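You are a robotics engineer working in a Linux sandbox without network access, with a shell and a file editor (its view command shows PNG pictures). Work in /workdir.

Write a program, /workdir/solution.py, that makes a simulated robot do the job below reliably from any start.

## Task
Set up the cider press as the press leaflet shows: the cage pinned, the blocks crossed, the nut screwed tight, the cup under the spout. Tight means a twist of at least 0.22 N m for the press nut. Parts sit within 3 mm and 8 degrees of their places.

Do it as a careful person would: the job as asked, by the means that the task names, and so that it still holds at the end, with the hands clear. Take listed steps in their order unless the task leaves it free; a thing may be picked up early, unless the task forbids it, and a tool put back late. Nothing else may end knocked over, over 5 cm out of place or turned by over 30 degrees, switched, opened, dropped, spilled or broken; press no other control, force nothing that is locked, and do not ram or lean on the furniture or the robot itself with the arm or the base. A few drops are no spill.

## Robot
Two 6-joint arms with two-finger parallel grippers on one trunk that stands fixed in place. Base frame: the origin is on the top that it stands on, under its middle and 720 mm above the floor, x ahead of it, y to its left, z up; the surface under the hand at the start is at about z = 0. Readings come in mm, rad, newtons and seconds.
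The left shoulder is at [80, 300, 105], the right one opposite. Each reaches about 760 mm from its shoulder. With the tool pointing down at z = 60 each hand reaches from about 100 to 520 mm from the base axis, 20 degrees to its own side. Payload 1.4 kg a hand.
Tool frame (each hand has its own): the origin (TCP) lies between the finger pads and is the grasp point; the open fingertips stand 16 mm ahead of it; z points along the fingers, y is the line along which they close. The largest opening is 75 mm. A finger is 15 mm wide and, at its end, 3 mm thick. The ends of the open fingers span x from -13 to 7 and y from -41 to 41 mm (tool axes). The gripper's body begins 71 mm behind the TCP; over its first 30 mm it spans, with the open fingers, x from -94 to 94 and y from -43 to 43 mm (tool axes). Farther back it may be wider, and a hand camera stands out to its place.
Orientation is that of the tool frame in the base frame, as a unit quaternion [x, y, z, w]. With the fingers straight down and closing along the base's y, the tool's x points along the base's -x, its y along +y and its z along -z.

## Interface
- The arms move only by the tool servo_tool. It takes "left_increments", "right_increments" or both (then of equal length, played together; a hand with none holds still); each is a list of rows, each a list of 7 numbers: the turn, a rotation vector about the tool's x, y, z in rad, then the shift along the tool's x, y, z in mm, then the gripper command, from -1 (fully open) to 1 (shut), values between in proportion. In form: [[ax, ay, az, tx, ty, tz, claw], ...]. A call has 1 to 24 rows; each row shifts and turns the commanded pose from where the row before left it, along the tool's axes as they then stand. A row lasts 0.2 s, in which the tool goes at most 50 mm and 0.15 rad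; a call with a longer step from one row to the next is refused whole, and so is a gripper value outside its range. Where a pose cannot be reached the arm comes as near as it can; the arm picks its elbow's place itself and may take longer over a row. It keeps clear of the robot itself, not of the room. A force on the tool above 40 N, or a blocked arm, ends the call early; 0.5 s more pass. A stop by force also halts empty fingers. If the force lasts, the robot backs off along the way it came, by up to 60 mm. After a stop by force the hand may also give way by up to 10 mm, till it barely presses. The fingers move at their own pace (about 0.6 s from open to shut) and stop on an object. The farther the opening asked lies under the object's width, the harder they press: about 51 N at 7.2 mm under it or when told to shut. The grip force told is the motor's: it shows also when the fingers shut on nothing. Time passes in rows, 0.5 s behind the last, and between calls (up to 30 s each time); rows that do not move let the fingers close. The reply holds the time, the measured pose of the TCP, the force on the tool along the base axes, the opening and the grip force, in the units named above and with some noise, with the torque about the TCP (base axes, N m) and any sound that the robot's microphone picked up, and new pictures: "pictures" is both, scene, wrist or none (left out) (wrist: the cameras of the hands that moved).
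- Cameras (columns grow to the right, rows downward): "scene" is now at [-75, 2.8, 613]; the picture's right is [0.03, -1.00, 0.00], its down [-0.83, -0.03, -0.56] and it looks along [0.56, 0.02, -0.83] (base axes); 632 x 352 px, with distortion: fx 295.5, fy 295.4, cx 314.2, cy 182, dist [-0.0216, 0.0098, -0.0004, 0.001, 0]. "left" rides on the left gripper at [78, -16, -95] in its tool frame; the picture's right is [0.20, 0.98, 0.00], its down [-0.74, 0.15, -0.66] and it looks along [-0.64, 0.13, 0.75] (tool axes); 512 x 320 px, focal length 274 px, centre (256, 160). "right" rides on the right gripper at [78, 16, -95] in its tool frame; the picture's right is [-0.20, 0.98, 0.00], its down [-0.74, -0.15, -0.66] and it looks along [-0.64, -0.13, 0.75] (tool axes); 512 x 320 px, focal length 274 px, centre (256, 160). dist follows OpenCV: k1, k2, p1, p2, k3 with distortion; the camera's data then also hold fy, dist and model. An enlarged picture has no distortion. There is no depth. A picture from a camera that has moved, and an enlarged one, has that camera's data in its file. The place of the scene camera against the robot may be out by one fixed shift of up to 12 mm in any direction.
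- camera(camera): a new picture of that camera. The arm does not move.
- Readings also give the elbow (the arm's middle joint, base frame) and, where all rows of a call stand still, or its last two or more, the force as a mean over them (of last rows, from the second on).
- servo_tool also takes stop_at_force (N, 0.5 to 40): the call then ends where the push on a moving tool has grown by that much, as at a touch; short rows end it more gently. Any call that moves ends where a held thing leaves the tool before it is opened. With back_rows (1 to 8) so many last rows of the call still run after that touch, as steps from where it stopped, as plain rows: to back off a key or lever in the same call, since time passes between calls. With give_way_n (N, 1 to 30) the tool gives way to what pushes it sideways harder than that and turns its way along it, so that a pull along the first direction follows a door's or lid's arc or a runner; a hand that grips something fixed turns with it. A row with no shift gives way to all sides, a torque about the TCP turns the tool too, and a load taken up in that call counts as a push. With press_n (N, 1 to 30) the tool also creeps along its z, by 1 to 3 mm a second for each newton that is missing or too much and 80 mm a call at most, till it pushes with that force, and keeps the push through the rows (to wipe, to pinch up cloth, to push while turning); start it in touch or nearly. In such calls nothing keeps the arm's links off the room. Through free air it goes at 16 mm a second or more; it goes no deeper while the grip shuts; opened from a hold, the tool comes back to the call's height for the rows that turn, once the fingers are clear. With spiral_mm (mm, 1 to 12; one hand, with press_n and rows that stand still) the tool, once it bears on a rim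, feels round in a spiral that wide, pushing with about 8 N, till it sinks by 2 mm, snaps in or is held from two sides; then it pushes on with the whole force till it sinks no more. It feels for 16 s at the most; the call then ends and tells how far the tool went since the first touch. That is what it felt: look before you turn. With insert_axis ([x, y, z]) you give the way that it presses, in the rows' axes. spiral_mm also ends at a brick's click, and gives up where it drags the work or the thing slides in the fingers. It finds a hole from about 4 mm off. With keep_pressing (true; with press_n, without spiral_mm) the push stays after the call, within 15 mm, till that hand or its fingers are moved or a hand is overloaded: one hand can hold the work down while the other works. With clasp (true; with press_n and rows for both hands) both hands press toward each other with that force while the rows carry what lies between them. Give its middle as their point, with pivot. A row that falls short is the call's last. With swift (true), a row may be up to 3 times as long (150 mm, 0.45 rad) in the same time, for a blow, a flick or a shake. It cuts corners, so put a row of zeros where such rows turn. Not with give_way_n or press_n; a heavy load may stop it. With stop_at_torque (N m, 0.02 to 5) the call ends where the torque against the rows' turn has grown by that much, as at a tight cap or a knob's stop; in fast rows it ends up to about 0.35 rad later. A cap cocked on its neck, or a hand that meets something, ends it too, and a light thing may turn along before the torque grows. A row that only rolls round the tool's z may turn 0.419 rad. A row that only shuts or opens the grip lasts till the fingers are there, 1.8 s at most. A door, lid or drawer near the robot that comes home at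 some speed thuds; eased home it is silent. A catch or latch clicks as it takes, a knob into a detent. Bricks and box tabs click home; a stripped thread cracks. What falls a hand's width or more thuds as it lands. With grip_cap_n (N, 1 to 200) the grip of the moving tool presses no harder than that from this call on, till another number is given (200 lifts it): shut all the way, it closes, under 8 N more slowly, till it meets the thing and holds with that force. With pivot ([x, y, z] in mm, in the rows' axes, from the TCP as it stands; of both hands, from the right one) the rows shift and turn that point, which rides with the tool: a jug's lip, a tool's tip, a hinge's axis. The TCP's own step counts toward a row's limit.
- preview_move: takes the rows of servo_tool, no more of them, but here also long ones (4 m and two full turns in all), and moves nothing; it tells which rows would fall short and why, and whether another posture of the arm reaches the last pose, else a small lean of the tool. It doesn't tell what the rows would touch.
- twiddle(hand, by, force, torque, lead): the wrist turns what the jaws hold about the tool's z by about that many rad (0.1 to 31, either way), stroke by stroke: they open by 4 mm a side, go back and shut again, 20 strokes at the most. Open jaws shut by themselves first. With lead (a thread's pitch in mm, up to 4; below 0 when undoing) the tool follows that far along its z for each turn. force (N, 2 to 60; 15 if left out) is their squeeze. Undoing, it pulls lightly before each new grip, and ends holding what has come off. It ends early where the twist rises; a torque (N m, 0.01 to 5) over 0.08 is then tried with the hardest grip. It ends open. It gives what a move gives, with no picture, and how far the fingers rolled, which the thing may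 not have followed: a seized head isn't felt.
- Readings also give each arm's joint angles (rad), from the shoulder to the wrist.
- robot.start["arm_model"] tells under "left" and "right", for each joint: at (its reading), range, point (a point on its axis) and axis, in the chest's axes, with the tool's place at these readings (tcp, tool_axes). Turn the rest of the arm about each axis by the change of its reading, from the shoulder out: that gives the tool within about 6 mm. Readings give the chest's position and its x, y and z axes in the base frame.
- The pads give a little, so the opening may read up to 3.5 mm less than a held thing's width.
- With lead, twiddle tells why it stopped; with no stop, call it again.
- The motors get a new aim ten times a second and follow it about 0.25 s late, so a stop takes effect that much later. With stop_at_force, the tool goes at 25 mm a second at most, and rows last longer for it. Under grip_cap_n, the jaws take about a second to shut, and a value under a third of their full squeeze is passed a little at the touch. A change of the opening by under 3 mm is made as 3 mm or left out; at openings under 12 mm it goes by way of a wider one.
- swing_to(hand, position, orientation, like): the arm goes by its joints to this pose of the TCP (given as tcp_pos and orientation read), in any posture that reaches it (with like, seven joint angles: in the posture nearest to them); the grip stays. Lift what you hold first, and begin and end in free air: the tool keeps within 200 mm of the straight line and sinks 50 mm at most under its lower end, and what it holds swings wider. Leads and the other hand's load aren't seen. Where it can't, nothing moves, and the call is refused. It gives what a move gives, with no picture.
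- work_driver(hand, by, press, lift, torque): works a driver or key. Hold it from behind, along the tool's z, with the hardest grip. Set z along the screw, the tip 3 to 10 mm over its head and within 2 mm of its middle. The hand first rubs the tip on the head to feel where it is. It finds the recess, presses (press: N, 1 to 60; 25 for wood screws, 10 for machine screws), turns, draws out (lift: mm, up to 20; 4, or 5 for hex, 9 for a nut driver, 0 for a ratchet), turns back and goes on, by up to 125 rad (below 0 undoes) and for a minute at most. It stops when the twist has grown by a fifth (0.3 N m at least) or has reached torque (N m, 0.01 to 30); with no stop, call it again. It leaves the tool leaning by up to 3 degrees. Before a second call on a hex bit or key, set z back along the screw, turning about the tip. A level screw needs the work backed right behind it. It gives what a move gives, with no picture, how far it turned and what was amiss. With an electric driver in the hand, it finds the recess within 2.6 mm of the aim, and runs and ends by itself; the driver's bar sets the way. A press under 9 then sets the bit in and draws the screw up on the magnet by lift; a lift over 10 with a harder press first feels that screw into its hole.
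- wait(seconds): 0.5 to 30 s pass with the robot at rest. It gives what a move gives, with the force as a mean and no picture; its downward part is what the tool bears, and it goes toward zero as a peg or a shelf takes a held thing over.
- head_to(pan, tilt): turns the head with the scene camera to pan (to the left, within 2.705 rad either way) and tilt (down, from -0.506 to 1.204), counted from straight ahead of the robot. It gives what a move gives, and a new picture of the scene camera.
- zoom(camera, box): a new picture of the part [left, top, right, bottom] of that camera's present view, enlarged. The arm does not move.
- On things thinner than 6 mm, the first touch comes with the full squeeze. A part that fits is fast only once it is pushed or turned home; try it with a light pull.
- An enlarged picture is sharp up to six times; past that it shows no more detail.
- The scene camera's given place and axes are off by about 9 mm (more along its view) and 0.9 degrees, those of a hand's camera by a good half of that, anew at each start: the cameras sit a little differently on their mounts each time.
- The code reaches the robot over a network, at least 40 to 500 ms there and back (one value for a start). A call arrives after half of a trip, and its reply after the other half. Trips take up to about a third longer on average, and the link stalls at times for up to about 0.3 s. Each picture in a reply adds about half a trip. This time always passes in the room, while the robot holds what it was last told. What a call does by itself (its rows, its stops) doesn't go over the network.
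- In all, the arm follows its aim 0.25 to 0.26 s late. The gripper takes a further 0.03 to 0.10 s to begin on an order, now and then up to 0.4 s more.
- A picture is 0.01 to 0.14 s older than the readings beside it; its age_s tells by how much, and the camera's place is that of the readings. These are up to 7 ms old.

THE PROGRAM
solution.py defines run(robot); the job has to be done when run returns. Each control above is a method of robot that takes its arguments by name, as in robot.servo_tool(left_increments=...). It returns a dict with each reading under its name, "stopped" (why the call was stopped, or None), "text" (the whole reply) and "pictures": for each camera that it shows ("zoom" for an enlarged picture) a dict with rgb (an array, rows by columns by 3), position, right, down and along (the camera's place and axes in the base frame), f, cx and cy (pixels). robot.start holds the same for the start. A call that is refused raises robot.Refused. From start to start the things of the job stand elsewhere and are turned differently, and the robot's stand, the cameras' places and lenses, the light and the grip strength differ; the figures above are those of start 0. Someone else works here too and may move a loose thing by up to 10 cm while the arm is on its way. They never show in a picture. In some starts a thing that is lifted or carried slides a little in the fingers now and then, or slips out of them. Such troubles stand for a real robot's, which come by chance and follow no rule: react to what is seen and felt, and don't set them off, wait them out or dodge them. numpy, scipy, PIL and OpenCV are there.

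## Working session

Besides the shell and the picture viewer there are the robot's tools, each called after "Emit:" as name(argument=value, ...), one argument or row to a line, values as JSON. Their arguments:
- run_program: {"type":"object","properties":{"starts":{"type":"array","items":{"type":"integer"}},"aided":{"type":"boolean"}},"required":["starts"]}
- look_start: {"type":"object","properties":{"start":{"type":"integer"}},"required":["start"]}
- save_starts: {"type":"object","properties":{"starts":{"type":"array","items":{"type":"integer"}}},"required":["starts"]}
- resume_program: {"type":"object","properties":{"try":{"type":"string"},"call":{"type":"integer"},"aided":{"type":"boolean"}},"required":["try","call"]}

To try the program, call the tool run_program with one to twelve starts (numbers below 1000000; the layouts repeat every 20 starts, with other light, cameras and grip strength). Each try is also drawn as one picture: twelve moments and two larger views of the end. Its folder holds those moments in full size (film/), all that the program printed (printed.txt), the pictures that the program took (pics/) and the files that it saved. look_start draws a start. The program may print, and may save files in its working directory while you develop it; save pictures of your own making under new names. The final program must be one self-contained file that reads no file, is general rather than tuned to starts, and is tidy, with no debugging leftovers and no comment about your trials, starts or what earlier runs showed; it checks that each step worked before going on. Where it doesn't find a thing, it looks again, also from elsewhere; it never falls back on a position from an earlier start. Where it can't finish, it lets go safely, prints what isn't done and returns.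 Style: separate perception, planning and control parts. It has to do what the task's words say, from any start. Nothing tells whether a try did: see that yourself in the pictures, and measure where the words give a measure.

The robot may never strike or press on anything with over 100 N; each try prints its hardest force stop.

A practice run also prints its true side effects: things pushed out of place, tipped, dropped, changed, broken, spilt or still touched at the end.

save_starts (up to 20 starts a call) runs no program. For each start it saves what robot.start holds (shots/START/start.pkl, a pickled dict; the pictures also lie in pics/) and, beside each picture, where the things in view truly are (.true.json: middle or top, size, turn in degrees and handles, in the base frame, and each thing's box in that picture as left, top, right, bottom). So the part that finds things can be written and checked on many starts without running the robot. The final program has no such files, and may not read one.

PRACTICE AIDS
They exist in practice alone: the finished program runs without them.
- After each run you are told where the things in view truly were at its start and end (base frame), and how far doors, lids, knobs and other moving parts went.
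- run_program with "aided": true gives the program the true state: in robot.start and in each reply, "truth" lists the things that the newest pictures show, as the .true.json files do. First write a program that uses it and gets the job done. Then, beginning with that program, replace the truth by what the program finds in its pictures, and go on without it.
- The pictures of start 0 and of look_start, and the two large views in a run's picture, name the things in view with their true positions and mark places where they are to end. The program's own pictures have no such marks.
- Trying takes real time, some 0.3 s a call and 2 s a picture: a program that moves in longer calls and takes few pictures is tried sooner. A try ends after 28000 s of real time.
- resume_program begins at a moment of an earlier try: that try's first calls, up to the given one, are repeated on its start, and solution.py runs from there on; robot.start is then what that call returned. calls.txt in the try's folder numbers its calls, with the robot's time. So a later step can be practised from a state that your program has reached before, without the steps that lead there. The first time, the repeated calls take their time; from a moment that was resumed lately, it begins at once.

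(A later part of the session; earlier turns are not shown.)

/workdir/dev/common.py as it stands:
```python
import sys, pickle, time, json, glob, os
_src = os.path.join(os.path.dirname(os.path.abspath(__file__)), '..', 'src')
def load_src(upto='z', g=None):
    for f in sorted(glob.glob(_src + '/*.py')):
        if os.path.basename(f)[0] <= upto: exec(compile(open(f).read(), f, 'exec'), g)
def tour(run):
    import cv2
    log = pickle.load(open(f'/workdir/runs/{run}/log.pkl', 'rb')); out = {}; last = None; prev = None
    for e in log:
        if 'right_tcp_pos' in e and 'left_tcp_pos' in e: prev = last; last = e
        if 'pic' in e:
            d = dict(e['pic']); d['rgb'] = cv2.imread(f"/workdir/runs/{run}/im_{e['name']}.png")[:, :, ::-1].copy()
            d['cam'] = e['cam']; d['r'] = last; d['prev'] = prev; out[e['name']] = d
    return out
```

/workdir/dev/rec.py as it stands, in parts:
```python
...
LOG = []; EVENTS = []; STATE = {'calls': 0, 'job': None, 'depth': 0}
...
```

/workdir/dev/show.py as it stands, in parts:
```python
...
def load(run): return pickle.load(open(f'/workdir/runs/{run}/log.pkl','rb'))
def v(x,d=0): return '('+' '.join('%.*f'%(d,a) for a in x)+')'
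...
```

Emit:
run_program(
  starts=[1,2,3,4,68,56,63,43,28,67,75,79],
  aided=true,
)

```text
start 1: the program ran to its end; ended at 1163 s after 890 calls; force stops 0; side effects: none; picture: runs/015_start1/film.png
truly, at the start (base frame, mm): low-eyed cage half middle [314.0, 427.0, 52.0], turned -64.0 degrees; high-eyed cage half middle [355.0, 259.0, 53.0], turned -88.0 degrees; locking pin middle [244.0, 159.0, 45.0], turned -88.0 degrees; half-moon lid middle [286.0, -493.0, 26.0], turned -87.0 degrees; locking pin middle [299.0, 161.0, 45.0], turned -88.0 degrees; half-moon lid middle [381.0, -488.0, 26.0], turned -87.0 degrees; pressing block middle [176.0, -449.0, 17.0], turned -141.0 degrees; pressing block middle [274.0, -352.0, 21.0], turned -87.0 degrees; pressing block middle [326.0, -349.0, 21.0], turned -87.0 degrees; pressing block middle [378.0, -346.0, 21.0], turned -87.0 degrees; thrust plate middle [447.0, -343.0, 23.0], turned 3.0 degrees; thrust washer middle [161.0, 85.0, 5.0], turned -124.0 degrees; tasting cup middle [430.0, 134.0, 29.0], turned -21.0 degrees; press nut middle [549.0, -174.0, 13.0], turned 91.0 degrees; cage board middle [335.0, 272.0, 22.0], turned -88.0 degrees; cider press middle [280.0, -155.0, 104.0], turned -90.0 degrees
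truly, at the end (base frame, mm): low-eyed cage half middle [292.0, -122.0, 93.0], turned -90.0 degrees; high-eyed cage half middle [292.0, -188.0, 93.0], turned -90.0 degrees; locking pin middle [378.0, -155.0, 120.0], turned -148.0 degrees; half-moon lid middle [259.0, -155.0, 124.0], turned 90.0 degrees; locking pin middle [205.0, -155.0, 120.0], turned -120.0 degrees; half-moon lid middle [326.0, -155.0, 123.0], turned -90.0 degrees; pressing block middle [323.0, -154.0, 153.0], turned 91.0 degrees; pressing block middle [291.0, -185.0, 131.0], turned 2.0 degrees; pressing block middle [293.0, -123.0, 131.0], turned 3.0 degrees; pressing block middle [260.0, -155.0, 153.0], turned -90.0 degrees; thrust plate middle [293.0, -156.0, 170.0], turned 91.0 degrees; thrust washer middle [293.0, -155.0, 181.0], turned -172.0 degrees; tasting cup middle [151.0, -156.0, 19.0], turned -51.0 degrees; press nut middle [292.0, -155.0, 199.0], turned 5.0 degrees; cider press middle [280.0, -155.0, 104.0], turned -90.0 degrees; cage board middle [335.0, 272.0, 22.0], turned -88.0 degrees
laid nut 59 [([255.0, 11.0, 18.0], 94)]
laid low-eyed half 93 [([343.0, 418.0, 51.0], 90)]
The press is set up.

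start 2: the program ran to its end; ended at 1528 s after 1011 calls; force stops 0; side effects: none; picture: runs/015_start2/film.png
truly, at the start (base frame, mm): low-eyed cage half middle [408.0, 371.0, 53.0], turned 91.0 degrees; high-eyed cage half middle [367.0, 253.0, 53.0], turned -85.0 degrees; locking pin middle [260.0, 148.0, 45.0], turned -85.0 degrees; half-moon lid middle [249.0, -528.0, 26.0], turned -153.0 degrees; locking pin middle [315.0, 152.0, 45.0], turned -85.0 degrees; half-moon lid middle [386.0, -469.0, 26.0], turned -88.0 degrees; pressing block middle [230.0, -334.0, 21.0], turned -88.0 degrees; pressing block middle [463.0, -170.0, 11.0], turned 80.0 degrees; pressing block middle [334.0, -330.0, 21.0], turned -88.0 degrees; pressing block middle [386.0, -328.0, 21.0], turned -88.0 degrees; thrust plate middle [569.0, -169.0, 6.0], turned -74.0 degrees; thrust washer middle [254.0, 371.0, 15.0], turned -173.0 degrees; tasting cup middle [530.0, 14.0, 19.0], turned -16.0 degrees; press nut middle [465.0, -460.0, 23.0], turned -88.0 degrees; cage board middle [346.0, 265.0, 22.0], turned -85.0 degrees; block board middle [348.0, -415.0, 9.0], turned -88.0 degrees
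truly, at the end (base frame, mm): low-eyed cage half middle [292.0, -120.0, 93.0], turned -91.0 degrees; high-eyed cage half middle [291.0, -187.0, 93.0], turned -90.0 degrees; locking pin middle [378.0, -154.0, 120.0], turned -133.0 degrees; half-moon lid middle [325.0, -155.0, 124.0], turned -90.0 degrees; locking pin middle [205.0, -152.0, 120.0], turned -123.0 degrees; half-moon lid middle [261.0, -155.0, 123.0], turned 90.0 degrees; pressing block middle [260.0, -156.0, 153.0], turned 91.0 degrees; pressing block middle [290.0, -124.0, 131.0], turned -1.0 degrees; pressing block middle [324.0, -154.0, 153.0], turned -90.0 degrees; pressing block middle [294.0, -187.0, 131.0], turned 1.0 degrees; thrust plate middle [293.0, -154.0, 170.0], turned -89.0 degrees; thrust washer middle [293.0, -155.0, 181.0], turned 44.0 degrees; tasting cup middle [152.0, -153.0, 19.0], turned -12.0 degrees; press nut middle [292.0, -155.0, 199.0], turned -13.0 degrees; cider press middle [280.0, -155.0, 104.0], turned -90.0 degrees; cage board middle [346.0, 265.0, 22.0], turned -85.0 degrees
laid cup 72 []
laid pin 107 []
laid nut 143 []
Trouble: the fingers did not get to the block.
The press is set up.

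start 3: the program ran to its end; ended at 1442 s after 951 calls; force stops 0; side effects: none; picture: runs/015_start3/film.png
truly, at the start (base frame, mm): low-eyed cage half middle [275.0, 393.0, 53.0], turned -69.0 degrees; high-eyed cage half middle [365.0, 257.0, 53.0], turned -90.0 degrees; locking pin middle [250.0, 160.0, 45.0], turned -90.0 degrees; half-moon lid middle [283.0, -475.0, 26.0], turned -90.0 degrees; locking pin middle [305.0, 160.0, 45.0], turned -90.0 degrees; half-moon lid middle [378.0, -476.0, 26.0], turned -90.0 degrees; pressing block middle [227.0, -334.0, 21.0], turned -90.0 degrees; pressing block middle [441.0, -415.0, 21.0], turned -83.0 degrees; pressing block middle [331.0, -335.0, 21.0], turned -90.0 degrees; pressing block middle [383.0, -335.0, 21.0], turned -90.0 degrees; thrust plate middle [462.0, -167.0, 6.0], turned -90.0 degrees; thrust washer middle [259.0, -6.0, 5.0], turned -48.0 degrees; tasting cup middle [513.0, 109.0, 19.0], turned 5.0 degrees; press nut middle [170.0, -445.0, 13.0], turned -126.0 degrees; cage board middle [345.0, 270.0, 22.0], turned -90.0 degrees; block board middle [342.0, -420.0, 9.0], turned -90.0 degrees
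truly, at the end (base frame, mm): low-eyed cage half middle [291.0, -122.0, 93.0], turned -90.0 degrees; high-eyed cage half middle [291.0, -189.0, 93.0], turned -90.0 degrees; locking pin middle [377.0, -157.0, 120.0], turned -137.0 degrees; half-moon lid middle [260.0, -155.0, 124.0], turned 90.0 degrees; locking pin middle [205.0, -155.0, 120.0], turned -111.0 degrees; half-moon lid middle [323.0, -155.0, 123.0], turned -90.0 degrees; pressing block middle [292.0, -188.0, 131.0], turned 179.0 degrees; pressing block middle [290.0, -123.0, 131.0], turned 0.0 degrees; pressing block middle [323.0, -155.0, 153.0], turned -89.0 degrees; pressing block middle [259.0, -155.0, 153.0], turned 91.0 degrees; thrust plate middle [293.0, -156.0, 170.0], turned -89.0 degrees; thrust washer middle [292.0, -155.0, 181.0], turned -17.0 degrees; tasting cup middle [151.0, -153.0, 19.0], turned 63.0 degrees; press nut middle [292.0, -155.0, 199.0], turned -13.0 degrees; cider press middle [280.0, -155.0, 104.0], turned -90.0 degrees; cage board middle [345.0, 270.0, 22.0], turned -90.0 degrees
laid high-eyed half 56 [([357.0, 278.0, 51.0], 81)]
laid cup 87 [([322.0, 58.0, 23.0], 85)]
Trouble: the pin slipped out of the fingers.
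Trouble: the block slipped out of the fingers.
Trouble: the block is not where it was.
The press is set up.

start 4: the program ran to its end; ended at 1061 s after 862 calls; force stops 0; side effects: none; picture: runs/015_start4/film.png
truly, at the start (base frame, mm): low-eyed cage half middle [288.0, 425.0, 53.0], turned -81.0 degrees; high-eyed cage half middle [360.0, 254.0, 53.0], turned -92.0 degrees; locking pin middle [242.0, 162.0, 45.0], turned -92.0 degrees; half-moon lid middle [230.0, -507.0, 26.0], turned 117.0 degrees; locking pin middle [297.0, 160.0, 45.0], turned -92.0 degrees; half-moon lid middle [375.0, -476.0, 26.0], turned -90.0 degrees; pressing block middle [203.0, -379.0, 21.0], turned -79.0 degrees; pressing block middle [277.0, -335.0, 21.0], turned -90.0 degrees; pressing block middle [329.0, -335.0, 21.0], turned -90.0 degrees; pressing block middle [381.0, -336.0, 21.0], turned -90.0 degrees; thrust plate middle [450.0, -336.0, 23.0], turned 0.0 degrees; thrust washer middle [517.0, 144.0, 5.0], turned 104.0 degrees; tasting cup middle [494.0, -8.0, 19.0], turned 1.0 degrees; press nut middle [454.0, -471.0, 23.0], turned -90.0 degrees; cage board middle [341.0, 268.0, 22.0], turned -92.0 degrees; block board middle [339.0, -420.0, 9.0], turned -90.0 degrees
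truly, at the end (base frame, mm): low-eyed cage half middle [293.0, -121.0, 93.0], turned -90.0 degrees; high-eyed cage half middle [293.0, -188.0, 93.0], turned -90.0 degrees; locking pin middle [380.0, -154.0, 120.0], turned -138.0 degrees; half-moon lid middle [260.0, -156.0, 123.0], turned 91.0 degrees; locking pin middle [206.0, -154.0, 120.0], turned -118.0 degrees; half-moon lid middle [323.0, -155.0, 123.0], turned -90.0 degrees; pressing block middle [261.0, -155.0, 153.0], turned -90.0 degrees; pressing block middle [323.0, -155.0, 153.0], turned -90.0 degrees; pressing block middle [292.0, -186.0, 131.0], turned 0.0 degrees; pressing block middle [290.0, -123.0, 131.0], turned -1.0 degrees; thrust plate middle [293.0, -155.0, 170.0], turned 90.0 degrees; thrust washer middle [292.0, -155.0, 181.0], turned 64.0 degrees; tasting cup middle [152.0, -155.0, 19.0], turned 4.0 degrees; press nut middle [292.0, -155.0, 199.0], turned -1.0 degrees; cider press middle [280.0, -155.0, 104.0], turned -90.0 degrees; cage board middle [341.0, 268.0, 22.0], turned -92.0 degrees
laid block 60 [([349.0, -2.0, 45.0], 90)]
laying trouble the high-eyed half is not where it was
laid high-eyed half 74 []
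laying trouble the pin slipped out of the fingers
laid pin 92 []
Trouble: the nut slipped out of the fingers.
The press is set up.

start 68: the program ran to its end; ended at 1252 s after 782 calls; force stops 0; side effects: none; picture: runs/015_start68/film.png
truly, at the start (base frame, mm): low-eyed cage half middle [589.0, 38.0, 43.0], turned 130.0 degrees; high-eyed cage half middle [329.0, 260.0, 53.0], turned -89.0 degrees; locking pin middle [215.0, 162.0, 45.0], turned -89.0 degrees; half-moon lid middle [222.0, -512.0, 26.0], turned 85.0 degrees; locking pin middle [270.0, 163.0, 45.0], turned -89.0 degrees; half-moon lid middle [371.0, -487.0, 26.0], turned -90.0 degrees; pressing block middle [271.0, -346.0, 21.0], turned -90.0 degrees; pressing block middle [323.0, -346.0, 21.0], turned -90.0 degrees; pressing block middle [375.0, -346.0, 21.0], turned -90.0 degrees; thrust plate middle [444.0, -346.0, 23.0], turned 0.0 degrees; thrust washer middle [180.0, 272.0, 14.0], turned -155.0 degrees; tasting cup middle [154.0, 112.0, 19.0], turned 125.0 degrees; press nut middle [449.0, -480.0, 23.0], turned -90.0 degrees; cage board middle [308.0, 273.0, 22.0], turned -89.0 degrees; cider press middle [280.0, -155.0, 104.0], turned -90.0 degrees; block board middle [334.0, -431.0, 9.0], turned -90.0 degrees
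truly, at the end (base frame, mm): low-eyed cage half middle [292.0, -122.0, 93.0], turned -90.0 degrees; high-eyed cage half middle [292.0, -188.0, 93.0], turned -90.0 degrees; locking pin middle [378.0, -154.0, 120.0], turned -149.0 degrees; half-moon lid middle [260.0, -155.0, 124.0], turned 90.0 degrees; locking pin middle [205.0, -155.0, 120.0], turned -106.0 degrees; half-moon lid middle [325.0, -155.0, 123.0], turned -89.0 degrees; pressing block middle [291.0, -123.0, 131.0], turned -1.0 degrees; pressing block middle [292.0, -187.0, 131.0], turned 1.0 degrees; pressing block middle [323.0, -155.0, 153.0], turned -90.0 degrees; pressing block middle [260.0, -155.0, 153.0], turned 89.0 degrees; thrust plate middle [293.0, -155.0, 170.0], turned 90.0 degrees; thrust washer middle [293.0, -155.0, 181.0], turned 123.0 degrees; tasting cup middle [151.0, -154.0, 19.0], turned -100.0 degrees; press nut middle [292.0, -155.0, 199.0], turned -13.0 degrees; cider press middle [280.0, -155.0, 104.0], turned -90.0 degrees; cage board middle [308.0, 273.0, 22.0], turned -89.0 degrees
The press is set up.

start 56: the program ran to its end; ended at 1076 s after 718 calls; force stops 0; side effects: none; picture: runs/015_start56/film.png
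truly, at the start (base frame, mm): low-eyed cage half middle [290.0, 464.0, 53.0], turned 85.0 degrees; high-eyed cage half middle [346.0, 319.0, 53.0], turned -89.0 degrees; locking pin middle [233.0, 221.0, 45.0], turned -89.0 degrees; half-moon lid middle [274.0, -428.0, 26.0], turned -97.0 degrees; locking pin middle [287.0, 222.0, 45.0], turned -89.0 degrees; half-moon lid middle [368.0, -440.0, 26.0], turned -97.0 degrees; pressing block middle [257.0, -259.0, 21.0], turned -139.0 degrees; pressing block middle [170.0, -382.0, 11.0], turned 86.0 degrees; pressing block middle [338.0, -294.0, 21.0], turned -97.0 degrees; pressing block middle [390.0, -300.0, 21.0], turned -97.0 degrees; thrust plate middle [456.0, -242.0, 16.0], turned -12.0 degrees; thrust washer middle [137.0, 121.0, 5.0], turned -97.0 degrees; tasting cup middle [530.0, 232.0, 19.0], turned 64.0 degrees; press nut middle [447.0, -443.0, 23.0], turned -97.0 degrees; cage board middle [325.0, 332.0, 22.0], turned -89.0 degrees; block board middle [339.0, -380.0, 9.0], turned -97.0 degrees
truly, at the end (base frame, mm): low-eyed cage half middle [292.0, -71.0, 93.0], turned -90.0 degrees; high-eyed cage half middle [292.0, -138.0, 93.0], turned -90.0 degrees; locking pin middle [378.0, -104.0, 120.0], turned -117.0 degrees; half-moon lid middle [324.0, -105.0, 124.0], turned -90.0 degrees; locking pin middle [205.0, -104.0, 120.0], turned -150.0 degrees; half-moon lid middle [260.0, -104.0, 123.0], turned 90.0 degrees; pressing block middle [260.0, -104.0, 153.0], turned -91.0 degrees; pressing block middle [291.0, -137.0, 131.0], turned 180.0 degrees; pressing block middle [323.0, -105.0, 153.0], turned -91.0 degrees; pressing block middle [291.0, -72.0, 131.0], turned 180.0 degrees; thrust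 plate middle [292.0, -104.0, 170.0], turned -91.0 degrees; thrust washer middle [292.0, -104.0, 181.0], turned -173.0 degrees; tasting cup middle [151.0, -105.0, 19.0], turned 80.0 degrees; press nut middle [292.0, -105.0, 199.0], turned 3.0 degrees; cider press middle [280.0, -105.0, 104.0], turned -90.0 degrees; cage board middle [325.0, 332.0, 22.0], turned -89.0 degrees
Trouble: the block is not where it was.
The press is set up.

start 63: the program ran to its end; ended at 1271 s after 781 calls; force stops 0; side effects: none; picture: runs/015_start63/film.png
truly, at the start (base frame, mm): low-eyed cage half middle [275.0, 393.0, 53.0], turned -69.0 degrees; high-eyed cage half middle [365.0, 257.0, 53.0], turned -90.0 degrees; locking pin middle [250.0, 160.0, 45.0], turned -90.0 degrees; half-moon lid middle [283.0, -475.0, 26.0], turned -90.0 degrees; locking pin middle [305.0, 160.0, 45.0], turned -90.0 degrees; half-moon lid middle [378.0, -476.0, 26.0], turned -90.0 degrees; pressing block middle [227.0, -334.0, 21.0], turned -90.0 degrees; pressing block middle [441.0, -415.0, 21.0], turned -83.0 degrees; pressing block middle [331.0, -335.0, 21.0], turned -90.0 degrees; pressing block middle [383.0, -335.0, 21.0], turned -90.0 degrees; thrust plate middle [462.0, -167.0, 6.0], turned -90.0 degrees; thrust washer middle [259.0, -6.0, 5.0], turned -48.0 degrees; tasting cup middle [513.0, 109.0, 19.0], turned 5.0 degrees; press nut middle [170.0, -445.0, 13.0], turned -126.0 degrees; cage board middle [345.0, 270.0, 22.0], turned -90.0 degrees; block board middle [342.0, -420.0, 9.0], turned -90.0 degrees
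truly, at the end (base frame, mm): low-eyed cage half middle [292.0, -122.0, 93.0], turned -90.0 degrees; high-eyed cage half middle [292.0, -188.0, 93.0], turned -90.0 degrees; locking pin middle [379.0, -154.0, 120.0], turned -121.0 degrees; half-moon lid middle [259.0, -155.0, 124.0], turned 90.0 degrees; locking pin middle [205.0, -154.0, 120.0], turned -136.0 degrees; half-moon lid middle [324.0, -154.0, 123.0], turned -90.0 degrees; pressing block middle [324.0, -156.0, 153.0], turned -91.0 degrees; pressing block middle [292.0, -123.0, 131.0], turned 0.0 degrees; pressing block middle [261.0, -154.0, 153.0], turned 90.0 degrees; pressing block middle [291.0, -186.0, 131.0], turned 0.0 degrees; thrust plate middle [293.0, -156.0, 170.0], turned -91.0 degrees; thrust washer middle [293.0, -155.0, 181.0], turned -20.0 degrees; tasting cup middle [151.0, -154.0, 19.0], turned 9.0 degrees; press nut middle [292.0, -155.0, 199.0], turned -15.0 degrees; cider press middle [280.0, -155.0, 104.0], turned -90.0 degrees; cage board middle [345.0, 270.0, 22.0], turned -90.0 degrees
Trouble: the block is not where it was.
The press is set up.

start 43: the program ran to its end; ended at 1248 s after 880 calls; force stops 0; side effects: none; picture: runs/015_start43/film.png
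truly, at the start (base frame, mm): low-eyed cage half middle [275.0, 393.0, 53.0], turned -69.0 degrees; high-eyed cage half middle [365.0, 257.0, 53.0], turned -90.0 degrees; locking pin middle [250.0, 160.0, 45.0], turned -90.0 degrees; half-moon lid middle [283.0, -475.0, 26.0], turned -90.0 degrees; locking pin middle [305.0, 160.0, 45.0], turned -90.0 degrees; half-moon lid middle [378.0, -476.0, 26.0], turned -90.0 degrees; pressing block middle [227.0, -334.0, 21.0], turned -90.0 degrees; pressing block middle [441.0, -415.0, 21.0], turned -83.0 degrees; pressing block middle [331.0, -335.0, 21.0], turned -90.0 degrees; pressing block middle [383.0, -335.0, 21.0], turned -90.0 degrees; thrust plate middle [462.0, -167.0, 6.0], turned -90.0 degrees; thrust washer middle [259.0, -6.0, 5.0], turned -48.0 degrees; tasting cup middle [513.0, 109.0, 19.0], turned 5.0 degrees; press nut middle [170.0, -445.0, 13.0], turned -126.0 degrees; cage board middle [345.0, 270.0, 22.0], turned -90.0 degrees; block board middle [342.0, -420.0, 9.0], turned -90.0 degrees
truly, at the end (base frame, mm): low-eyed cage half middle [292.0, -121.0, 93.0], turned -90.0 degrees; high-eyed cage half middle [292.0, -188.0, 93.0], turned -90.0 degrees; locking pin middle [379.0, -155.0, 120.0], turned -123.0 degrees; half-moon lid middle [260.0, -154.0, 123.0], turned 90.0 degrees; locking pin middle [206.0, -154.0, 120.0], turned -105.0 degrees; half-moon lid middle [325.0, -155.0, 123.0], turned -89.0 degrees; pressing block middle [291.0, -186.0, 131.0], turned 1.0 degrees; pressing block middle [291.0, -124.0, 131.0], turned -1.0 degrees; pressing block middle [260.0, -155.0, 153.0], turned -90.0 degrees; pressing block middle [325.0, -155.0, 153.0], turned 91.0 degrees; thrust plate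 middle [293.0, -155.0, 170.0], turned -90.0 degrees; thrust washer middle [293.0, -155.0, 181.0], turned -19.0 degrees; tasting cup middle [153.0, -155.0, 19.0], turned 19.0 degrees; press nut middle [292.0, -155.0, 199.0], turned -4.0 degrees; cider press middle [280.0, -155.0, 104.0], turned -90.0 degrees; cage board middle [345.0, 270.0, 22.0], turned -90.0 degrees
Trouble: the pin slipped out of the fingers.
The press is set up.

start 28: the program ran to its end; ended at 1286 s after 820 calls; force stops 0; side effects: none; picture: runs/015_start28/film.png
truly, at the start (base frame, mm): low-eyed cage half middle [589.0, 38.0, 43.0], turned 130.0 degrees; high-eyed cage half middle [329.0, 260.0, 53.0], turned -89.0 degrees; locking pin middle [215.0, 162.0, 45.0], turned -89.0 degrees; half-moon lid middle [222.0, -512.0, 26.0], turned 85.0 degrees; locking pin middle [270.0, 163.0, 45.0], turned -89.0 degrees; half-moon lid middle [371.0, -487.0, 26.0], turned -90.0 degrees; pressing block middle [168.0, -397.0, 11.0], turned -93.0 degrees; pressing block middle [271.0, -346.0, 21.0], turned -90.0 degrees; pressing block middle [323.0, -346.0, 21.0], turned -90.0 degrees; pressing block middle [375.0, -346.0, 21.0], turned -90.0 degrees; thrust plate middle [444.0, -346.0, 23.0], turned 0.0 degrees; thrust washer middle [180.0, 272.0, 14.0], turned -155.0 degrees; tasting cup middle [154.0, 112.0, 19.0], turned 125.0 degrees; press nut middle [449.0, -480.0, 23.0], turned -90.0 degrees; cage board middle [308.0, 273.0, 22.0], turned -89.0 degrees; cider press middle [280.0, -155.0, 104.0], turned -90.0 degrees
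truly, at the end (base frame, mm): low-eyed cage half middle [293.0, -122.0, 93.0], turned -90.0 degrees; high-eyed cage half middle [292.0, -189.0, 93.0], turned -90.0 degrees; locking pin middle [378.0, -155.0, 120.0], turned -149.0 degrees; half-moon lid middle [260.0, -156.0, 124.0], turned 90.0 degrees; locking pin middle [206.0, -155.0, 120.0], turned -148.0 degrees; half-moon lid middle [323.0, -155.0, 123.0], turned -89.0 degrees; pressing block middle [291.0, -123.0, 131.0], turned 0.0 degrees; pressing block middle [290.0, -187.0, 131.0], turned 1.0 degrees; pressing block middle [324.0, -155.0, 153.0], turned -90.0 degrees; pressing block middle [260.0, -155.0, 153.0], turned 90.0 degrees; thrust plate middle [293.0, -155.0, 170.0], turned 90.0 degrees; thrust washer middle [293.0, -155.0, 181.0], turned 177.0 degrees; tasting cup middle [152.0, -154.0, 19.0], turned -116.0 degrees; press nut middle [292.0, -155.0, 199.0], turned -13.0 degrees; cider press middle [280.0, -155.0, 104.0], turned -90.0 degrees; cage board middle [308.0, 273.0, 22.0], turned -89.0 degrees
Trouble: there is no room for the fingers at the washer.
The press is set up.

start 67: the program ran to its end; ended at 902 s after 705 calls; force stops 0; side effects: none; picture: runs/015_start67/film.png
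truly, at the start (base frame, mm): low-eyed cage half middle [310.0, 436.0, 49.0], turned -50.0 degrees; high-eyed cage half middle [364.0, 254.0, 53.0], turned -85.0 degrees; locking pin middle [257.0, 149.0, 45.0], turned -85.0 degrees; half-moon lid middle [297.0, -462.0, 26.0], turned -90.0 degrees; locking pin middle [312.0, 153.0, 45.0], turned -85.0 degrees; half-moon lid middle [392.0, -462.0, 26.0], turned -90.0 degrees; pressing block middle [127.0, -427.0, 11.0], turned -134.0 degrees; pressing block middle [209.0, -304.0, 20.0], turned -28.0 degrees; pressing block middle [345.0, -321.0, 21.0], turned -90.0 degrees; pressing block middle [397.0, -321.0, 21.0], turned -90.0 degrees; thrust plate middle [543.0, -104.0, 6.0], turned -79.0 degrees; thrust washer middle [270.0, -10.0, 5.0], turned 45.0 degrees; tasting cup middle [451.0, 7.0, 19.0], turned -98.0 degrees; press nut middle [471.0, -456.0, 23.0], turned -90.0 degrees; cage board middle [343.0, 266.0, 22.0], turned -85.0 degrees; block board middle [356.0, -406.0, 9.0], turned -90.0 degrees
truly, at the end (base frame, mm): low-eyed cage half middle [293.0, -122.0, 93.0], turned -90.0 degrees; high-eyed cage half middle [292.0, -189.0, 93.0], turned -91.0 degrees; locking pin middle [379.0, -157.0, 120.0], turned -143.0 degrees; half-moon lid middle [260.0, -155.0, 124.0], turned 90.0 degrees; locking pin middle [206.0, -154.0, 120.0], turned -103.0 degrees; half-moon lid middle [327.0, -155.0, 123.0], turned -90.0 degrees; pressing block middle [292.0, -186.0, 131.0], turned 0.0 degrees; pressing block middle [324.0, -155.0, 153.0], turned -89.0 degrees; pressing block middle [260.0, -155.0, 153.0], turned -90.0 degrees; pressing block middle [292.0, -124.0, 131.0], turned 180.0 degrees; thrust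 plate middle [292.0, -155.0, 170.0], turned -90.0 degrees; thrust washer middle [292.0, -155.0, 181.0], turned 150.0 degrees; tasting cup middle [152.0, -154.0, 19.0], turned -116.0 degrees; press nut middle [292.0, -155.0, 199.0], turned -13.0 degrees; cider press middle [280.0, -155.0, 104.0], turned -90.0 degrees; cage board middle [343.0, 266.0, 22.0], turned -85.0 degrees
Trouble: the high-eyed half is not where it was.
Trouble: the washer slipped out of the fingers.
The press is set up.

start 75: the program ran to its end; ended at 1092 s after 841 calls; force stops 0; side effects: none; picture: runs/015_start75/film.png
truly, at the start (base frame, mm): low-eyed cage half middle [410.0, 426.0, 48.0], turned -90.0 degrees; high-eyed cage half middle [335.0, 262.0, 53.0], turned -97.0 degrees; locking pin middle [209.0, 181.0, 45.0], turned -97.0 degrees; locking pin middle [264.0, 174.0, 45.0], turned -97.0 degrees; half-moon lid middle [384.0, -480.0, 26.0], turned -88.0 degrees; pressing block middle [451.0, -172.0, 11.0], turned -3.0 degrees; pressing block middle [170.0, -455.0, 16.0], turned 28.0 degrees; pressing block middle [333.0, -340.0, 21.0], turned -88.0 degrees; pressing block middle [385.0, -338.0, 21.0], turned -88.0 degrees; thrust plate middle [543.0, -165.0, 6.0], turned -167.0 degrees; thrust washer middle [203.0, 332.0, 15.0], turned 59.0 degrees; tasting cup middle [458.0, 116.0, 19.0], turned -126.0 degrees; press nut middle [462.0, -471.0, 23.0], turned -88.0 degrees; cage board middle [317.0, 278.0, 22.0], turned -97.0 degrees; block board middle [346.0, -425.0, 9.0], turned -88.0 degrees; cider press middle [280.0, -155.0, 104.0], turned -90.0 degrees
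truly, at the end (base frame, mm): low-eyed cage half middle [293.0, -122.0, 93.0], turned -90.0 degrees; high-eyed cage half middle [294.0, -188.0, 93.0], turned -90.0 degrees; locking pin middle [380.0, -155.0, 120.0], turned -157.0 degrees; half-moon lid middle [323.0, -155.0, 123.0], turned -90.0 degrees; locking pin middle [207.0, -155.0, 120.0], turned -110.0 degrees; half-moon lid middle [260.0, -155.0, 123.0], turned 90.0 degrees; pressing block middle [291.0, -123.0, 131.0], turned 0.0 degrees; pressing block middle [324.0, -155.0, 153.0], turned -90.0 degrees; pressing block middle [261.0, -155.0, 153.0], turned 91.0 degrees; pressing block middle [291.0, -186.0, 131.0], turned 1.0 degrees; thrust plate middle [293.0, -156.0, 170.0], turned -90.0 degrees; thrust washer middle [293.0, -155.0, 181.0], turned -78.0 degrees; tasting cup middle [152.0, -155.0, 19.0], turned -153.0 degrees; press nut middle [292.0, -155.0, 199.0], turned -1.0 degrees; cider press middle [280.0, -155.0, 104.0], turned -90.0 degrees; cage board middle [317.0, 278.0, 22.0], turned -97.0 degrees
Trouble: there is no free route.
The press is set up.

start 79: the program ran to its end; ended at 1208 s after 793 calls; force stops 0; side effects: none; picture: runs/015_start79/film.png
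truly, at the start (base frame, mm): low-eyed cage half middle [441.0, 432.0, 49.0], turned -5.0 degrees; high-eyed cage half middle [336.0, 256.0, 53.0], turned -92.0 degrees; locking pin middle [217.0, 163.0, 45.0], turned -92.0 degrees; half-moon lid middle [262.0, -489.0, 26.0], turned -99.0 degrees; locking pin middle [272.0, 161.0, 45.0], turned -92.0 degrees; half-moon lid middle [356.0, -504.0, 26.0], turned -99.0 degrees; pressing block middle [168.0, -435.0, 17.0], turned 102.0 degrees; pressing block middle [220.0, -335.0, 21.0], turned -165.0 degrees; pressing block middle [332.0, -357.0, 21.0], turned -99.0 degrees; pressing block middle [383.0, -365.0, 21.0], turned -99.0 degrees; thrust plate middle [538.0, -144.0, 6.0], turned -73.0 degrees; thrust washer middle [287.0, 393.0, 15.0], turned 79.0 degrees; tasting cup middle [512.0, 199.0, 19.0], turned -163.0 degrees; press nut middle [434.0, -511.0, 23.0], turned -99.0 degrees; cage board middle [317.0, 270.0, 22.0], turned -92.0 degrees; cider press middle [280.0, -155.0, 104.0], turned -90.0 degrees
truly, at the end (base frame, mm): low-eyed cage half middle [292.0, -122.0, 93.0], turned -91.0 degrees; high-eyed cage half middle [292.0, -188.0, 93.0], turned -91.0 degrees; locking pin middle [379.0, -156.0, 120.0], turned -154.0 degrees; half-moon lid middle [259.0, -155.0, 123.0], turned 90.0 degrees; locking pin middle [206.0, -154.0, 120.0], turned -135.0 degrees; half-moon lid middle [323.0, -155.0, 123.0], turned -90.0 degrees; pressing block middle [260.0, -156.0, 153.0], turned 91.0 degrees; pressing block middle [324.0, -154.0, 153.0], turned 90.0 degrees; pressing block middle [291.0, -187.0, 131.0], turned 1.0 degrees; pressing block middle [292.0, -122.0, 131.0], turned 0.0 degrees; thrust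 plate middle [293.0, -155.0, 170.0], turned -90.0 degrees; thrust washer middle [291.0, -154.0, 181.0], turned 1.0 degrees; tasting cup middle [150.0, -154.0, 19.0], turned -164.0 degrees; press nut middle [292.0, -155.0, 199.0], turned -11.0 degrees; cider press middle [280.0, -155.0, 104.0], turned -90.0 degrees; cage board middle [316.0, 270.0, 22.0], turned -92.0 degrees
The press is set up.
```

```bash
cd /workdir/dev; export OMP_NUM_THREADS=1 OPENBLAS_NUM_THREADS=1; cat placed.py; python3 placed.py $(ls ../runs | grep 015_)
```

```text
"""placed.py RUNS..: for each step the estimate and the truth against the nominal place, after letting go and at the end; later true moves"""
from show import *
steps=leaflet_steps(); rows={}
for run in sys.argv[1:]:
    LOG,EV=load(run); press=None; seen={}; hist=[]
    for i,(n,kw,r) in enumerate(LOG):
        for t in r.get('truth',[]):
            if t['name']=='cider press': press=pose(np.array(t['centre'])*[1,1,0],rz(np.radians(t['yaw']+90)))@pose([12,0,0])
        for k,s in enumerate(steps):
            c=apply(s.place,CENTRE[s.kind.name]); t=press is not None and true_of(r.get('truth',[]),s.kind.name,apply(press,c))
            if t and norm(apply(inv(press),t['centre'])-c)<12: seen[k]=apply(inv(press),t['centre'])-c
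        hist.append(dict(seen))
    ops=[e for e in EV if e['tag']=='op']; done={}
    def est(k,call):
        e=[e for e in ops if e['call']<=call][-1]; P=[x[1] for x in e['after'] if x[0]=='press'][0]; s=steps[k]; c=apply(s.place,CENTRE[s.kind.name])
        return min((apply(inv(P)@x[1],CENTRE[x[0]])-c for x in e['after'] if x[0]==s.kind.name),key=norm)
    for e in EV:
        if e['tag']=='<do':
            for k,s in enumerate(steps):
                if s.name==e['label'] and k not in done and e['call']<len(hist) and k in hist[e['call']]: done[k]=e['call']
    for k,c in done.items():
        moves=[i for i in range(c+1,len(hist)) if k in hist[i] and norm((hist[i][k]-hist[i-1][k])[:2])>0.5 and norm((hist[i][k]-hist[c][k])[:2])>1.5][:2]
        rows.setdefault(k,[]).append((run[-3:].lstrip('rt'),est(k,c),hist[c][k],est(k,len(LOG)),hist[-1][k],moves))
for k in sorted(rows):
    R=rows[k]; D=np.array([r[1]-r[2] for r in R]); E=np.array([r[3]-r[4] for r in R])
    print('%-26s'%steps[k].name[4:],'true mean',v(np.mean([r[2] for r in R],0),1),'est-true',v(D.mean(0),1),'sd',v(D.std(0),1),'end',v(E.mean(0),1),v(E.std(0),1))
    print('     ',' '.join('%s:%s>%s%s'%(r[0],v(r[2][:2],0),v(r[4][:2],0),r[5] or '') for r in R))
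low-eyed cage half         true mean (0.3 0.2 0.0) est-true (-0.1 -0.3 -0.5) sd (0.3 0.2 0.1) end (0.0 -0.5 -0.6) (0.3 0.3 0.1)
      1:(0 0)>(0 0) 2:(1 1)>(0 2) 28:(1 0)>(1 0) 3:(-1 0)>(-1 0) 4:(1 0)>(1 1) 43:(0 1)>(0 1) 56:(0 0)>(0 1) 63:(1 1)>(0 0) 67:(0 0)>(1 0) 68:(0 0)>(0 0) 75:(1 0)>(1 0) 79:(0 0)>(0 0)
high-eyed cage half        true mean (0.7 -0.3 0.0) est-true (-0.1 0.5 -0.5) sd (0.3 0.3 0.1) end (0.2 0.4 -0.6) (0.3 0.3 0.1)
      1:(0 0)>(0 0) 2:(1 0)>(-1 1)[352, 460] 28:(1 -1)>(0 -1) 3:(0 -1)>(-1 -1) 4:(1 0)>(1 0) 43:(1 0)>(0 0) 56:(0 0)>(0 0) 63:(0 0)>(0 0) 67:(0 -1)>(0 -1) 68:(1 0)>(0 0) 75:(2 -1)>(2 0) 79:(1 0)>(0 0)
far locking pin            true mean (-0.1 0.0 0.6) est-true (0.8 -0.0 -0.6) sd (0.5 0.4 0.2) end (0.8 -0.3 -1.5) (0.6 0.3 0.4)
      1:(-1 0)>(-1 0) 2:(0 2)>(-1 1) 28:(-1 0)>(-1 0) 3:(-1 -2)>(-2 -2) 4:(0 1)>(1 1) 43:(0 0)>(0 0) 56:(-1 0)>(-1 1) 63:(0 1)>(0 1) 67:(0 -2)>(0 -2) 68:(-1 1)>(-1 1) 75:(1 0)>(1 0) 79:(0 -1)>(0 -1)
locking pin by the spout   true mean (0.4 0.7 0.6) est-true (-0.5 0.0 -0.1) sd (0.4 0.3 0.4) end (-0.3 -0.3 -0.3) (0.2 0.3 0.1)
      1:(-0 0)>(-0 0) 2:(-0 2)>(-0 3) 28:(1 0)>(1 0) 3:(-0 0)>(-0 0) 4:(1 1)>(1 1) 43:(1 1)>(1 1) 56:(-0 1)>(-0 1) 63:(-0 1)>(-0 1) 67:(1 1)>(1 1) 68:(-0 0)>(-0 0) 75:(2 0)>(2 0) 79:(1 1)>(1 1)
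far lid                    true mean (0.7 -0.0 0.1) est-true (-0.0 0.3 0.7) sd (0.4 0.3 0.3) end (-0.3 0.1 1.3) (0.6 0.2 0.4)
      1:(1 -0)>(2 -0) 2:(1 -0)>(1 -0) 28:(0 -0)>(-1 -0) 3:(0 -0)>(-1 -0) 4:(0 1)>(-1 -0)[308] 43:(1 -0)>(1 -0) 56:(0 -0)>(0 -0) 63:(0 1)>(0 1) 67:(1 -1)>(3 -0)[655] 68:(1 -0)>(1 -0) 75:(1 -1)>(-1 -0)[296, 300] 79:(-1 -0)>(-1 -0)
near lid                   true mean (-0.7 -0.0 0.1) est-true (-0.5 0.3 0.6) sd (0.4 0.3 0.2) end (-0.3 -0.3 0.8) (0.3 0.3 0.5)
      1:(-1 -0)>(-1 -0) 2:(-2 1)>(1 -0)[460, 463] 28:(-0 -1)>(-0 -1) 3:(-0 -0)>(-0 -0) 4:(-0 -1)>(-0 -1) 43:(-0 1)>(-0 1) 56:(-0 -0)>(-0 1) 63:(-1 -0)>(-1 -0) 67:(-0 -0)>(-0 -0) 68:(-0 -0)>(-0 -0) 75:(-0 -0)>(-0 -0) 79:(-1 -0)>(-1 -0)
left lower block           true mean (-0.6 0.2 0.4) est-true (0.6 0.2 0.3) sd (0.9 1.0 0.4) end (0.1 0.1 -0.1) (0.3 0.3 0.2)
      1:(1 0)>(1 0) 2:(-1 -1)>(-2 -1) 28:(0 1)>(-1 0) 3:(-2 0)>(-2 0) 4:(-1 3)>(-2 0)[438, 439] 43:(-1 -1)>(-1 -1) 56:(-1 0)>(-1 1) 63:(0 0)>(0 0) 67:(0 -1)>(0 -1) 68:(-1 0)>(-1 0) 75:(-1 0)>(-1 0) 79:(0 1)>(0 1)
right lower block          true mean (-0.7 0.8 0.4) est-true (0.4 -0.1 0.1) sd (1.3 0.2 0.6) end (0.3 -0.4 -0.3) (0.5 0.3 0.2)
      1:(-1 2)>(-1 2) 2:(2 0)>(2 0) 28:(-1 0)>(-2 0) 3:(-4 2)>(0 -1)[529, 532] 4:(0 1)>(0 1) 43:(-1 1)>(-1 1) 56:(0 0)>(-1 0) 63:(-1 1)>(-1 1) 67:(0 1)>(0 1) 68:(0 1)>(0 0) 75:(-1 1)>(-1 1) 79:(-1 0)>(-1 0)
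far upper block            true mean (-0.2 -0.1 0.4) est-true (0.2 0.1 -0.0) sd (0.3 0.3 0.3) end (0.2 -0.2 -0.7) (0.3 0.3 0.1)
      1:(-1 1)>(-1 1) 2:(0 0)>(0 1) 28:(-1 0)>(0 0) 3:(-1 0)>(-1 0) 4:(0 -1)>(-1 0) 43:(1 0)>(1 0) 56:(-1 0)>(-1 0) 63:(0 0)>(0 -1) 67:(0 0)>(0 0) 68:(-1 -1)>(-1 0) 75:(0 0)>(0 0) 79:(1 0)>(0 1)
near upper block           true mean (0.1 -0.1 0.4) est-true (0.1 0.0 0.0) sd (0.5 0.3 0.3) end (0.1 -0.1 -0.3) (0.3 0.2 0.1)
      1:(1 0)>(0 0) 2:(0 -1)>(0 -1) 28:(0 0)>(0 0) 3:(-1 0)>(-1 0) 4:(1 0)>(1 0) 43:(0 0)>(0 0) 56:(0 1)>(0 1) 63:(0 0)>(1 1) 67:(0 0)>(0 0) 68:(-1 0)>(0 0) 75:(1 0)>(1 0) 79:(0 -1)>(0 -1)
thrust plate               true mean (1.0 0.0 0.4) est-true (-1.2 0.3 1.3) sd (0.2 0.2 0.2) end (-0.3 0.2 0.5) (0.3 0.3 0.1)
      1:(1 0)>(1 -1) 2:(1 0)>(1 1) 28:(1 0)>(1 0) 3:(1 -1)>(1 -1) 4:(1 0)>(1 0) 43:(1 0)>(1 0) 56:(1 1)>(0 1) 63:(1 -1)>(1 -1) 67:(1 1)>(0 0) 68:(1 0)>(1 0) 75:(1 0)>(1 -1) 79:(1 0)>(1 0)
washer                     true mean (0.5 0.1 0.4) est-true (-0.5 0.0 0.4) sd (0.4 0.3 0.3) end (-0.5 0.1 -0.0) (0.4 0.4 0.1)
      1:(1 0)>(1 0) 2:(0 -1)>(1 0) 28:(1 0)>(1 0) 3:(0 0)>(0 0) 4:(0 0)>(0 0) 43:(1 0)>(1 0) 56:(0 1)>(0 1) 63:(1 0)>(1 0) 67:(1 0)>(0 0) 68:(0 0)>(1 0) 75:(1 0)>(1 0) 79:(0 1)>(-1 1)
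press nut                  true mean (0.0 0.0 -0.7) est-true (-0.7 0.1 0.9) sd (0.3 0.1 0.3) end (-0.4 0.2 0.7) (0.3 0.2 0.2)
      1:(0 0)>(0 0) 2:(0 0)>(0 0) 28:(0 0)>(0 0) 3:(0 0)>(0 0) 4:(0 0)>(0 0) 43:(0 0)>(0 0) 56:(0 0)>(0 0) 63:(0 0)>(0 0) 67:(0 0)>(0 0) 68:(0 0)>(0 0) 75:(0 0)>(0 0) 79:(0 0)>(0 0)
cup                        true mean (1.0 0.5 0.0) est-true (-1.0 -0.6 0.7) sd (1.2 0.7 0.3) end (-0.6 -0.3 0.0) (0.3 0.4 0.0)
      1:(-0 -1)>(-0 -1) 2:(0 2)>(0 2) 28:(0 1)>(0 1) 3:(2 2)>(-0 2)[937, 938] 4:(0 0)>(0 0) 43:(2 0)>(2 0) 56:(-0 -1)>(-0 0)[703] 63:(4 1)>(-0 1)[764, 765] 67:(0 1)>(0 1) 68:(-0 1)>(-0 1) 75:(0 0)>(0 0) 79:(4 0)>(-2 1)[780, 783]
```

```bash
cd /workdir/dev; export OMP_NUM_THREADS=1 OPENBLAS_NUM_THREADS=1; cat > /tmp/tr.py <<'E'
import sys; sys.path.insert(0,'/workdir/dev')
from show import *
run=sys.argv[1]; names=sys.argv[2].split(','); LOG,EV=load(run); last={}; a=int(sys.argv[3]) if len(sys.argv)>3 else 0
ev={}
for e in EV:
    if e['tag'][0] in '>!': ev.setdefault(e['call'],[]).append(e['tag']+' '+e['label'])
cur=''
for i,(n,kw,r) in enumerate(LOG):
    if i-1 in ev: cur=ev[i-1][-1]
    for nm in names:
        ts=sorted(tuple(t['centre'])+(t['yaw'],) for t in r.get('truth',[]) if nm in t['name'] and abs(t['centre'][0]-292)<110 and abs(t['centre'][1]+140)<100)
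        for t in ts:
            key=(nm,round(t[0]/40),round(t[1]/40)) if nm!='press' else nm
            if last.get(key)!=t and i>=a: print(i,cur[:28],nm,tuple(int(x) for x in t),end=' | ')
            last[key]=t
print()
E
python3 /tmp/tr.py 015_start67 "lid,cider" 330; python3 /tmp/tr.py 015_start2 "half,lid" 330 | cut -c1-2500
```

```text
457 >let_go plate lid (260, -155, 123, 90) | 457 >let_go plate lid (325, -156, 123, -90) | 577 >stir nut lid (260, -155, 124, 90) | 647 >stroke nut lid (325, -155, 123, -90) | 650 >stroke nut lid (326, -155, 123, -90) | 655 >stroke nut lid (327, -155, 123, -90) | 
351 >lower pin half (292, -187, 93, -90) | 352 >lower pin half (292, -186, 93, -90) | 355 >land pin half (292, -120, 93, -91) | 375 >lower lid half (338, -157, 183, -90) | 375 >lower lid lid (338, -157, 183, -90) | 378 >lower lid half (340, -154, 180, -90) | 378 >lower lid lid (340, -154, 180, -90) | 381 >lower lid half (327, -153, 156, -90) | 381 >lower lid lid (327, -153, 156, -90) | 384 >lower lid half (324, -154, 158, -90) | 384 >lower lid lid (324, -154, 158, -90) | 387 >lower lid half (322, -154, 139, -90) | 387 >lower lid lid (322, -154, 139, -90) | 391 >lower lid half (325, -153, 130, -90) | 391 >lower lid lid (325, -153, 130, -90) | 394 >lower lid half (324, -153, 128, -90) | 394 >lower lid lid (324, -153, 128, -90) | 395 >lower lid half (324, -153, 127, -90) | 395 >lower lid lid (324, -153, 127, -90) | 396 >land lid half (323, -154, 124, -90) | 396 >land lid lid (323, -154, 124, -90) | 399 >land lid half (325, -155, 124, -90) | 399 >land lid lid (325, -155, 124, -90) | 418 >lower lid half (244, -150, 254, 91) | 418 >lower lid lid (244, -150, 254, 91) | 419 >lower lid half (240, -152, 179, 91) | 419 >lower lid lid (240, -152, 179, 91) | 422 >lower lid half (242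, -155, 180, 90) | 422 >lower lid lid (242, -155, 180, 90) | 425 >lower lid half (260, -154, 160, 90) | 425 >lower lid lid (260, -154, 160, 90) | 428 >lower lid half (260, -154, 157, 90) | 428 >lower lid lid (260, -154, 157, 90) | 429 >lower lid half (262, -154, 137, 90) | 429 >lower lid lid (262, -154, 137, 90) | 432 >lower lid half (261, -153, 139, 90) | 432 >lower lid lid (261, -153, 139, 90) | 433 >lower lid half (260, -153, 141, 90) | 433 >lower lid lid (260, -153, 141, 90) | 434 >lower lid half (260, -154, 140, 90) | 434 >lower lid lid (260, -154, 140, 90) | 435 >lower lid half (259, -154, 139, 90) | 435 >lower lid lid (259, -154, 139, 90) | 437 >lower lid half (258, -154, 128, 90) | 437 >lower lid lid (258, -154, 128, 90) | 441 >land lid half (259, -154, 124, 90) | 441 >land lid lid (259, -154, 124, 90) | 444 >let_go lid half (258, -154, 124, 90) | 444 >let_go lid lid (258, -154, 124, 90) | 455 >take lid right 0.3 half (259, -154, 124, 90) | 455 >take lid right 0.3 lid (259, -154, 124, 90) | 456 >take lid right 0.3 half (258, -154, 124, 90) | 456 >take lid right 0.3 lid (258, -154, 124, 90) | 460 >lower lid half (260, -155, 126, 90) | 460 >lower lid half (291, -186, 93, -90) | 460 >lower lid lid (260, -155, 126, 90) | 463 >land lid half (261, -155, 125, 89) | 463 >land lid lid (261, -
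```

```bash
cd /workdir/dev; export OMP_NUM_THREADS=1 OPENBLAS_NUM_THREADS=1; cat > /tmp/t2.py <<'E'
import sys; sys.path.insert(0,'/workdir/dev')
from show import *
run=sys.argv[1]; LOG,EV=load(run); a,b=map(int,sys.argv[2:4]); ev={}
for e in EV:
    if e['tag'][0] in '>!': ev.setdefault(e['call'],[]).append(e['tag']+' '+e['label'])
for i in range(a,min(b,len(LOG))):
    n,kw,r=LOG[i]; s=''
    if n=='servo_tool':
        h='left' if 'left_increments' in kw else 'right'; s='%s n%d %s gap %.0f tz %.2f F%s %s'%(h[0],len(kw[h+'_increments']),v(r[h+'_tcp_pos']),r[h+'_finger_gap'],r[h+'_wrist_torque'][2],v(r[h+'_ft_force']),(r.get('stopped') or '')[:30])
    ts=[(t['name'][-5:],)+tuple(int(x) for x in t['centre'])+(int(t['yaw']),) for t in r.get('truth',[]) if any(k in t['name'] for k in sys.argv[4].split(','))]
    print(i,n[:5],s,ts if n!='servo_tool' else '',ev.get(i,''))
E
python3 /tmp/t2.py 015_start67 628 662 "moon,nut,plate" | cut -c1-200
```

```text
628 servo l n8 (289 -154 212) gap 47 tz -0.03 F(2 -7 4)   
629 servo l n2 (289 -154 214) gap 47 tz 0.04 F(-1 2 -2)   
630 servo l n1 (290 -154 215) gap 32 tz 0.09 F(1 -7 2)   
631 servo l n17 (298 -152 212) gap 32 tz 0.11 F(-6 6 -0)   
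632 servo l n1 (297 -153 212) gap 47 tz 0.04 F(-1 1 -2)   
633 servo l n11 (301 -124 266) gap 47 tz 0.01 F(-1 -0 -1)   
634 camer  [('n lid', 260, -155, 124, 90), ('n lid', 325, -156, 123, -90), ('plate', 293, -154, 170, -90), ('s nut', 292, -155, 199, 88)] 
635 zoom  [('n lid', 260, -155, 124, 90), ('n lid', 325, -156, 123, -90), ('plate', 293, -154, 170, -90), ('s nut', 292, -155, 199, 88)] ['>stroke nut']
636 servo l n16 (368 303 410) gap 47 tz 0.04 F(2 -2 2)   
637 servo r n16 (275 -166 267) gap 47 tz -0.03 F(-1 0 -1)   
638 camer  [('n lid', 260, -155, 124, 90), ('n lid', 325, -156, 123, -90), ('plate', 293, -154, 170, -90), ('s nut', 292, -155, 199, 88)] 
639 servo r n6 (288 -159 242) gap 47 tz -0.01 F(-1 0 -1)   
640 camer  [('n lid', 260, -155, 124, 90), ('n lid', 325, -156, 123, -90), ('plate', 293, -154, 170, -90), ('s nut', 292, -155, 199, 88)] 
641 servo r n8 (288 -160 217) gap 47 tz 0.01 F(4 0 4)   
642 servo r n1 (290 -160 217) gap 31 tz -0.04 F(-0 -0 -0)   
643 servo r n22 (282 -146 220) gap 31 tz 0.19 F(2 -1 -3)   
644 servo r n9 (283 -144 218) gap 31 tz -0.08 F(-0 2 1) stopped in row 5 (right hand):  
645 servo r n4 (283 -144 217) gap 31 tz 0.29 F(0 -3 -0)   
646 servo r n4 (283 -144 217) gap 31 tz 0.33 F(1 -3 0)   
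647 servo r n4 (283 -143 217) gap 31 tz 0.33 F(2 -3 -0)   
648 servo r n4 (283 -143 216) gap 31 tz 0.34 F(2 -3 0)   
649 servo r n4 (283 -143 216) gap 31 tz 0.32 F(2 0 1)   
650 servo r n4 (283 -143 216) gap 31 tz 0.34 F(2 -3 -0)   
651 servo r n4 (284 -143 215) gap 31 tz 0.34 F(2 -4 -0)   
652 servo r n4 (284 -143 215) gap 31 tz 0.15 F(2 -1 0)   
653 servo r n4 (285 -143 215) gap 31 tz 0.24 F(2 -6 -0)   
654 servo r n4 (286 -143 215) gap 31 tz 0.08 F(1 -0 0)   
655 servo r n4 (286 -143 214) gap 31 tz 0.32 F(2 -3 -0)   
656 servo r n1 (286 -142 214) gap 47 tz 0.04 F(0 -1 -2)   
657 servo r n10 (273 -155 268) gap 47 tz 0.02 F(1 -2 -1)   
658 camer  [('n lid', 260, -155, 124, 90), ('n lid', 327, -155, 123, -90), ('plate', 292, -155, 170, -90), ('s nut', 292, -155, 199, -13)] 
659 zoom  [('n lid', 260, -155, 124, 90), ('n lid', 327, -155, 123, -90), ('plate', 292, -155, 170, -90), ('s nut', 292, -155, 199, -13)] ['>review ']
660 servo r n11 (356 -300 424) gap 47 tz -0.06 F(0 0 1)   
661 zoom  [('n lid', 260, -155, 124, 90), ('n lid', 327, -155, 123, -90), ('plate', 292, -155, 170, -90), ('s nut', 292, -155, 199, -13)] ['>do the cup', '>take cup right 2.1']
```

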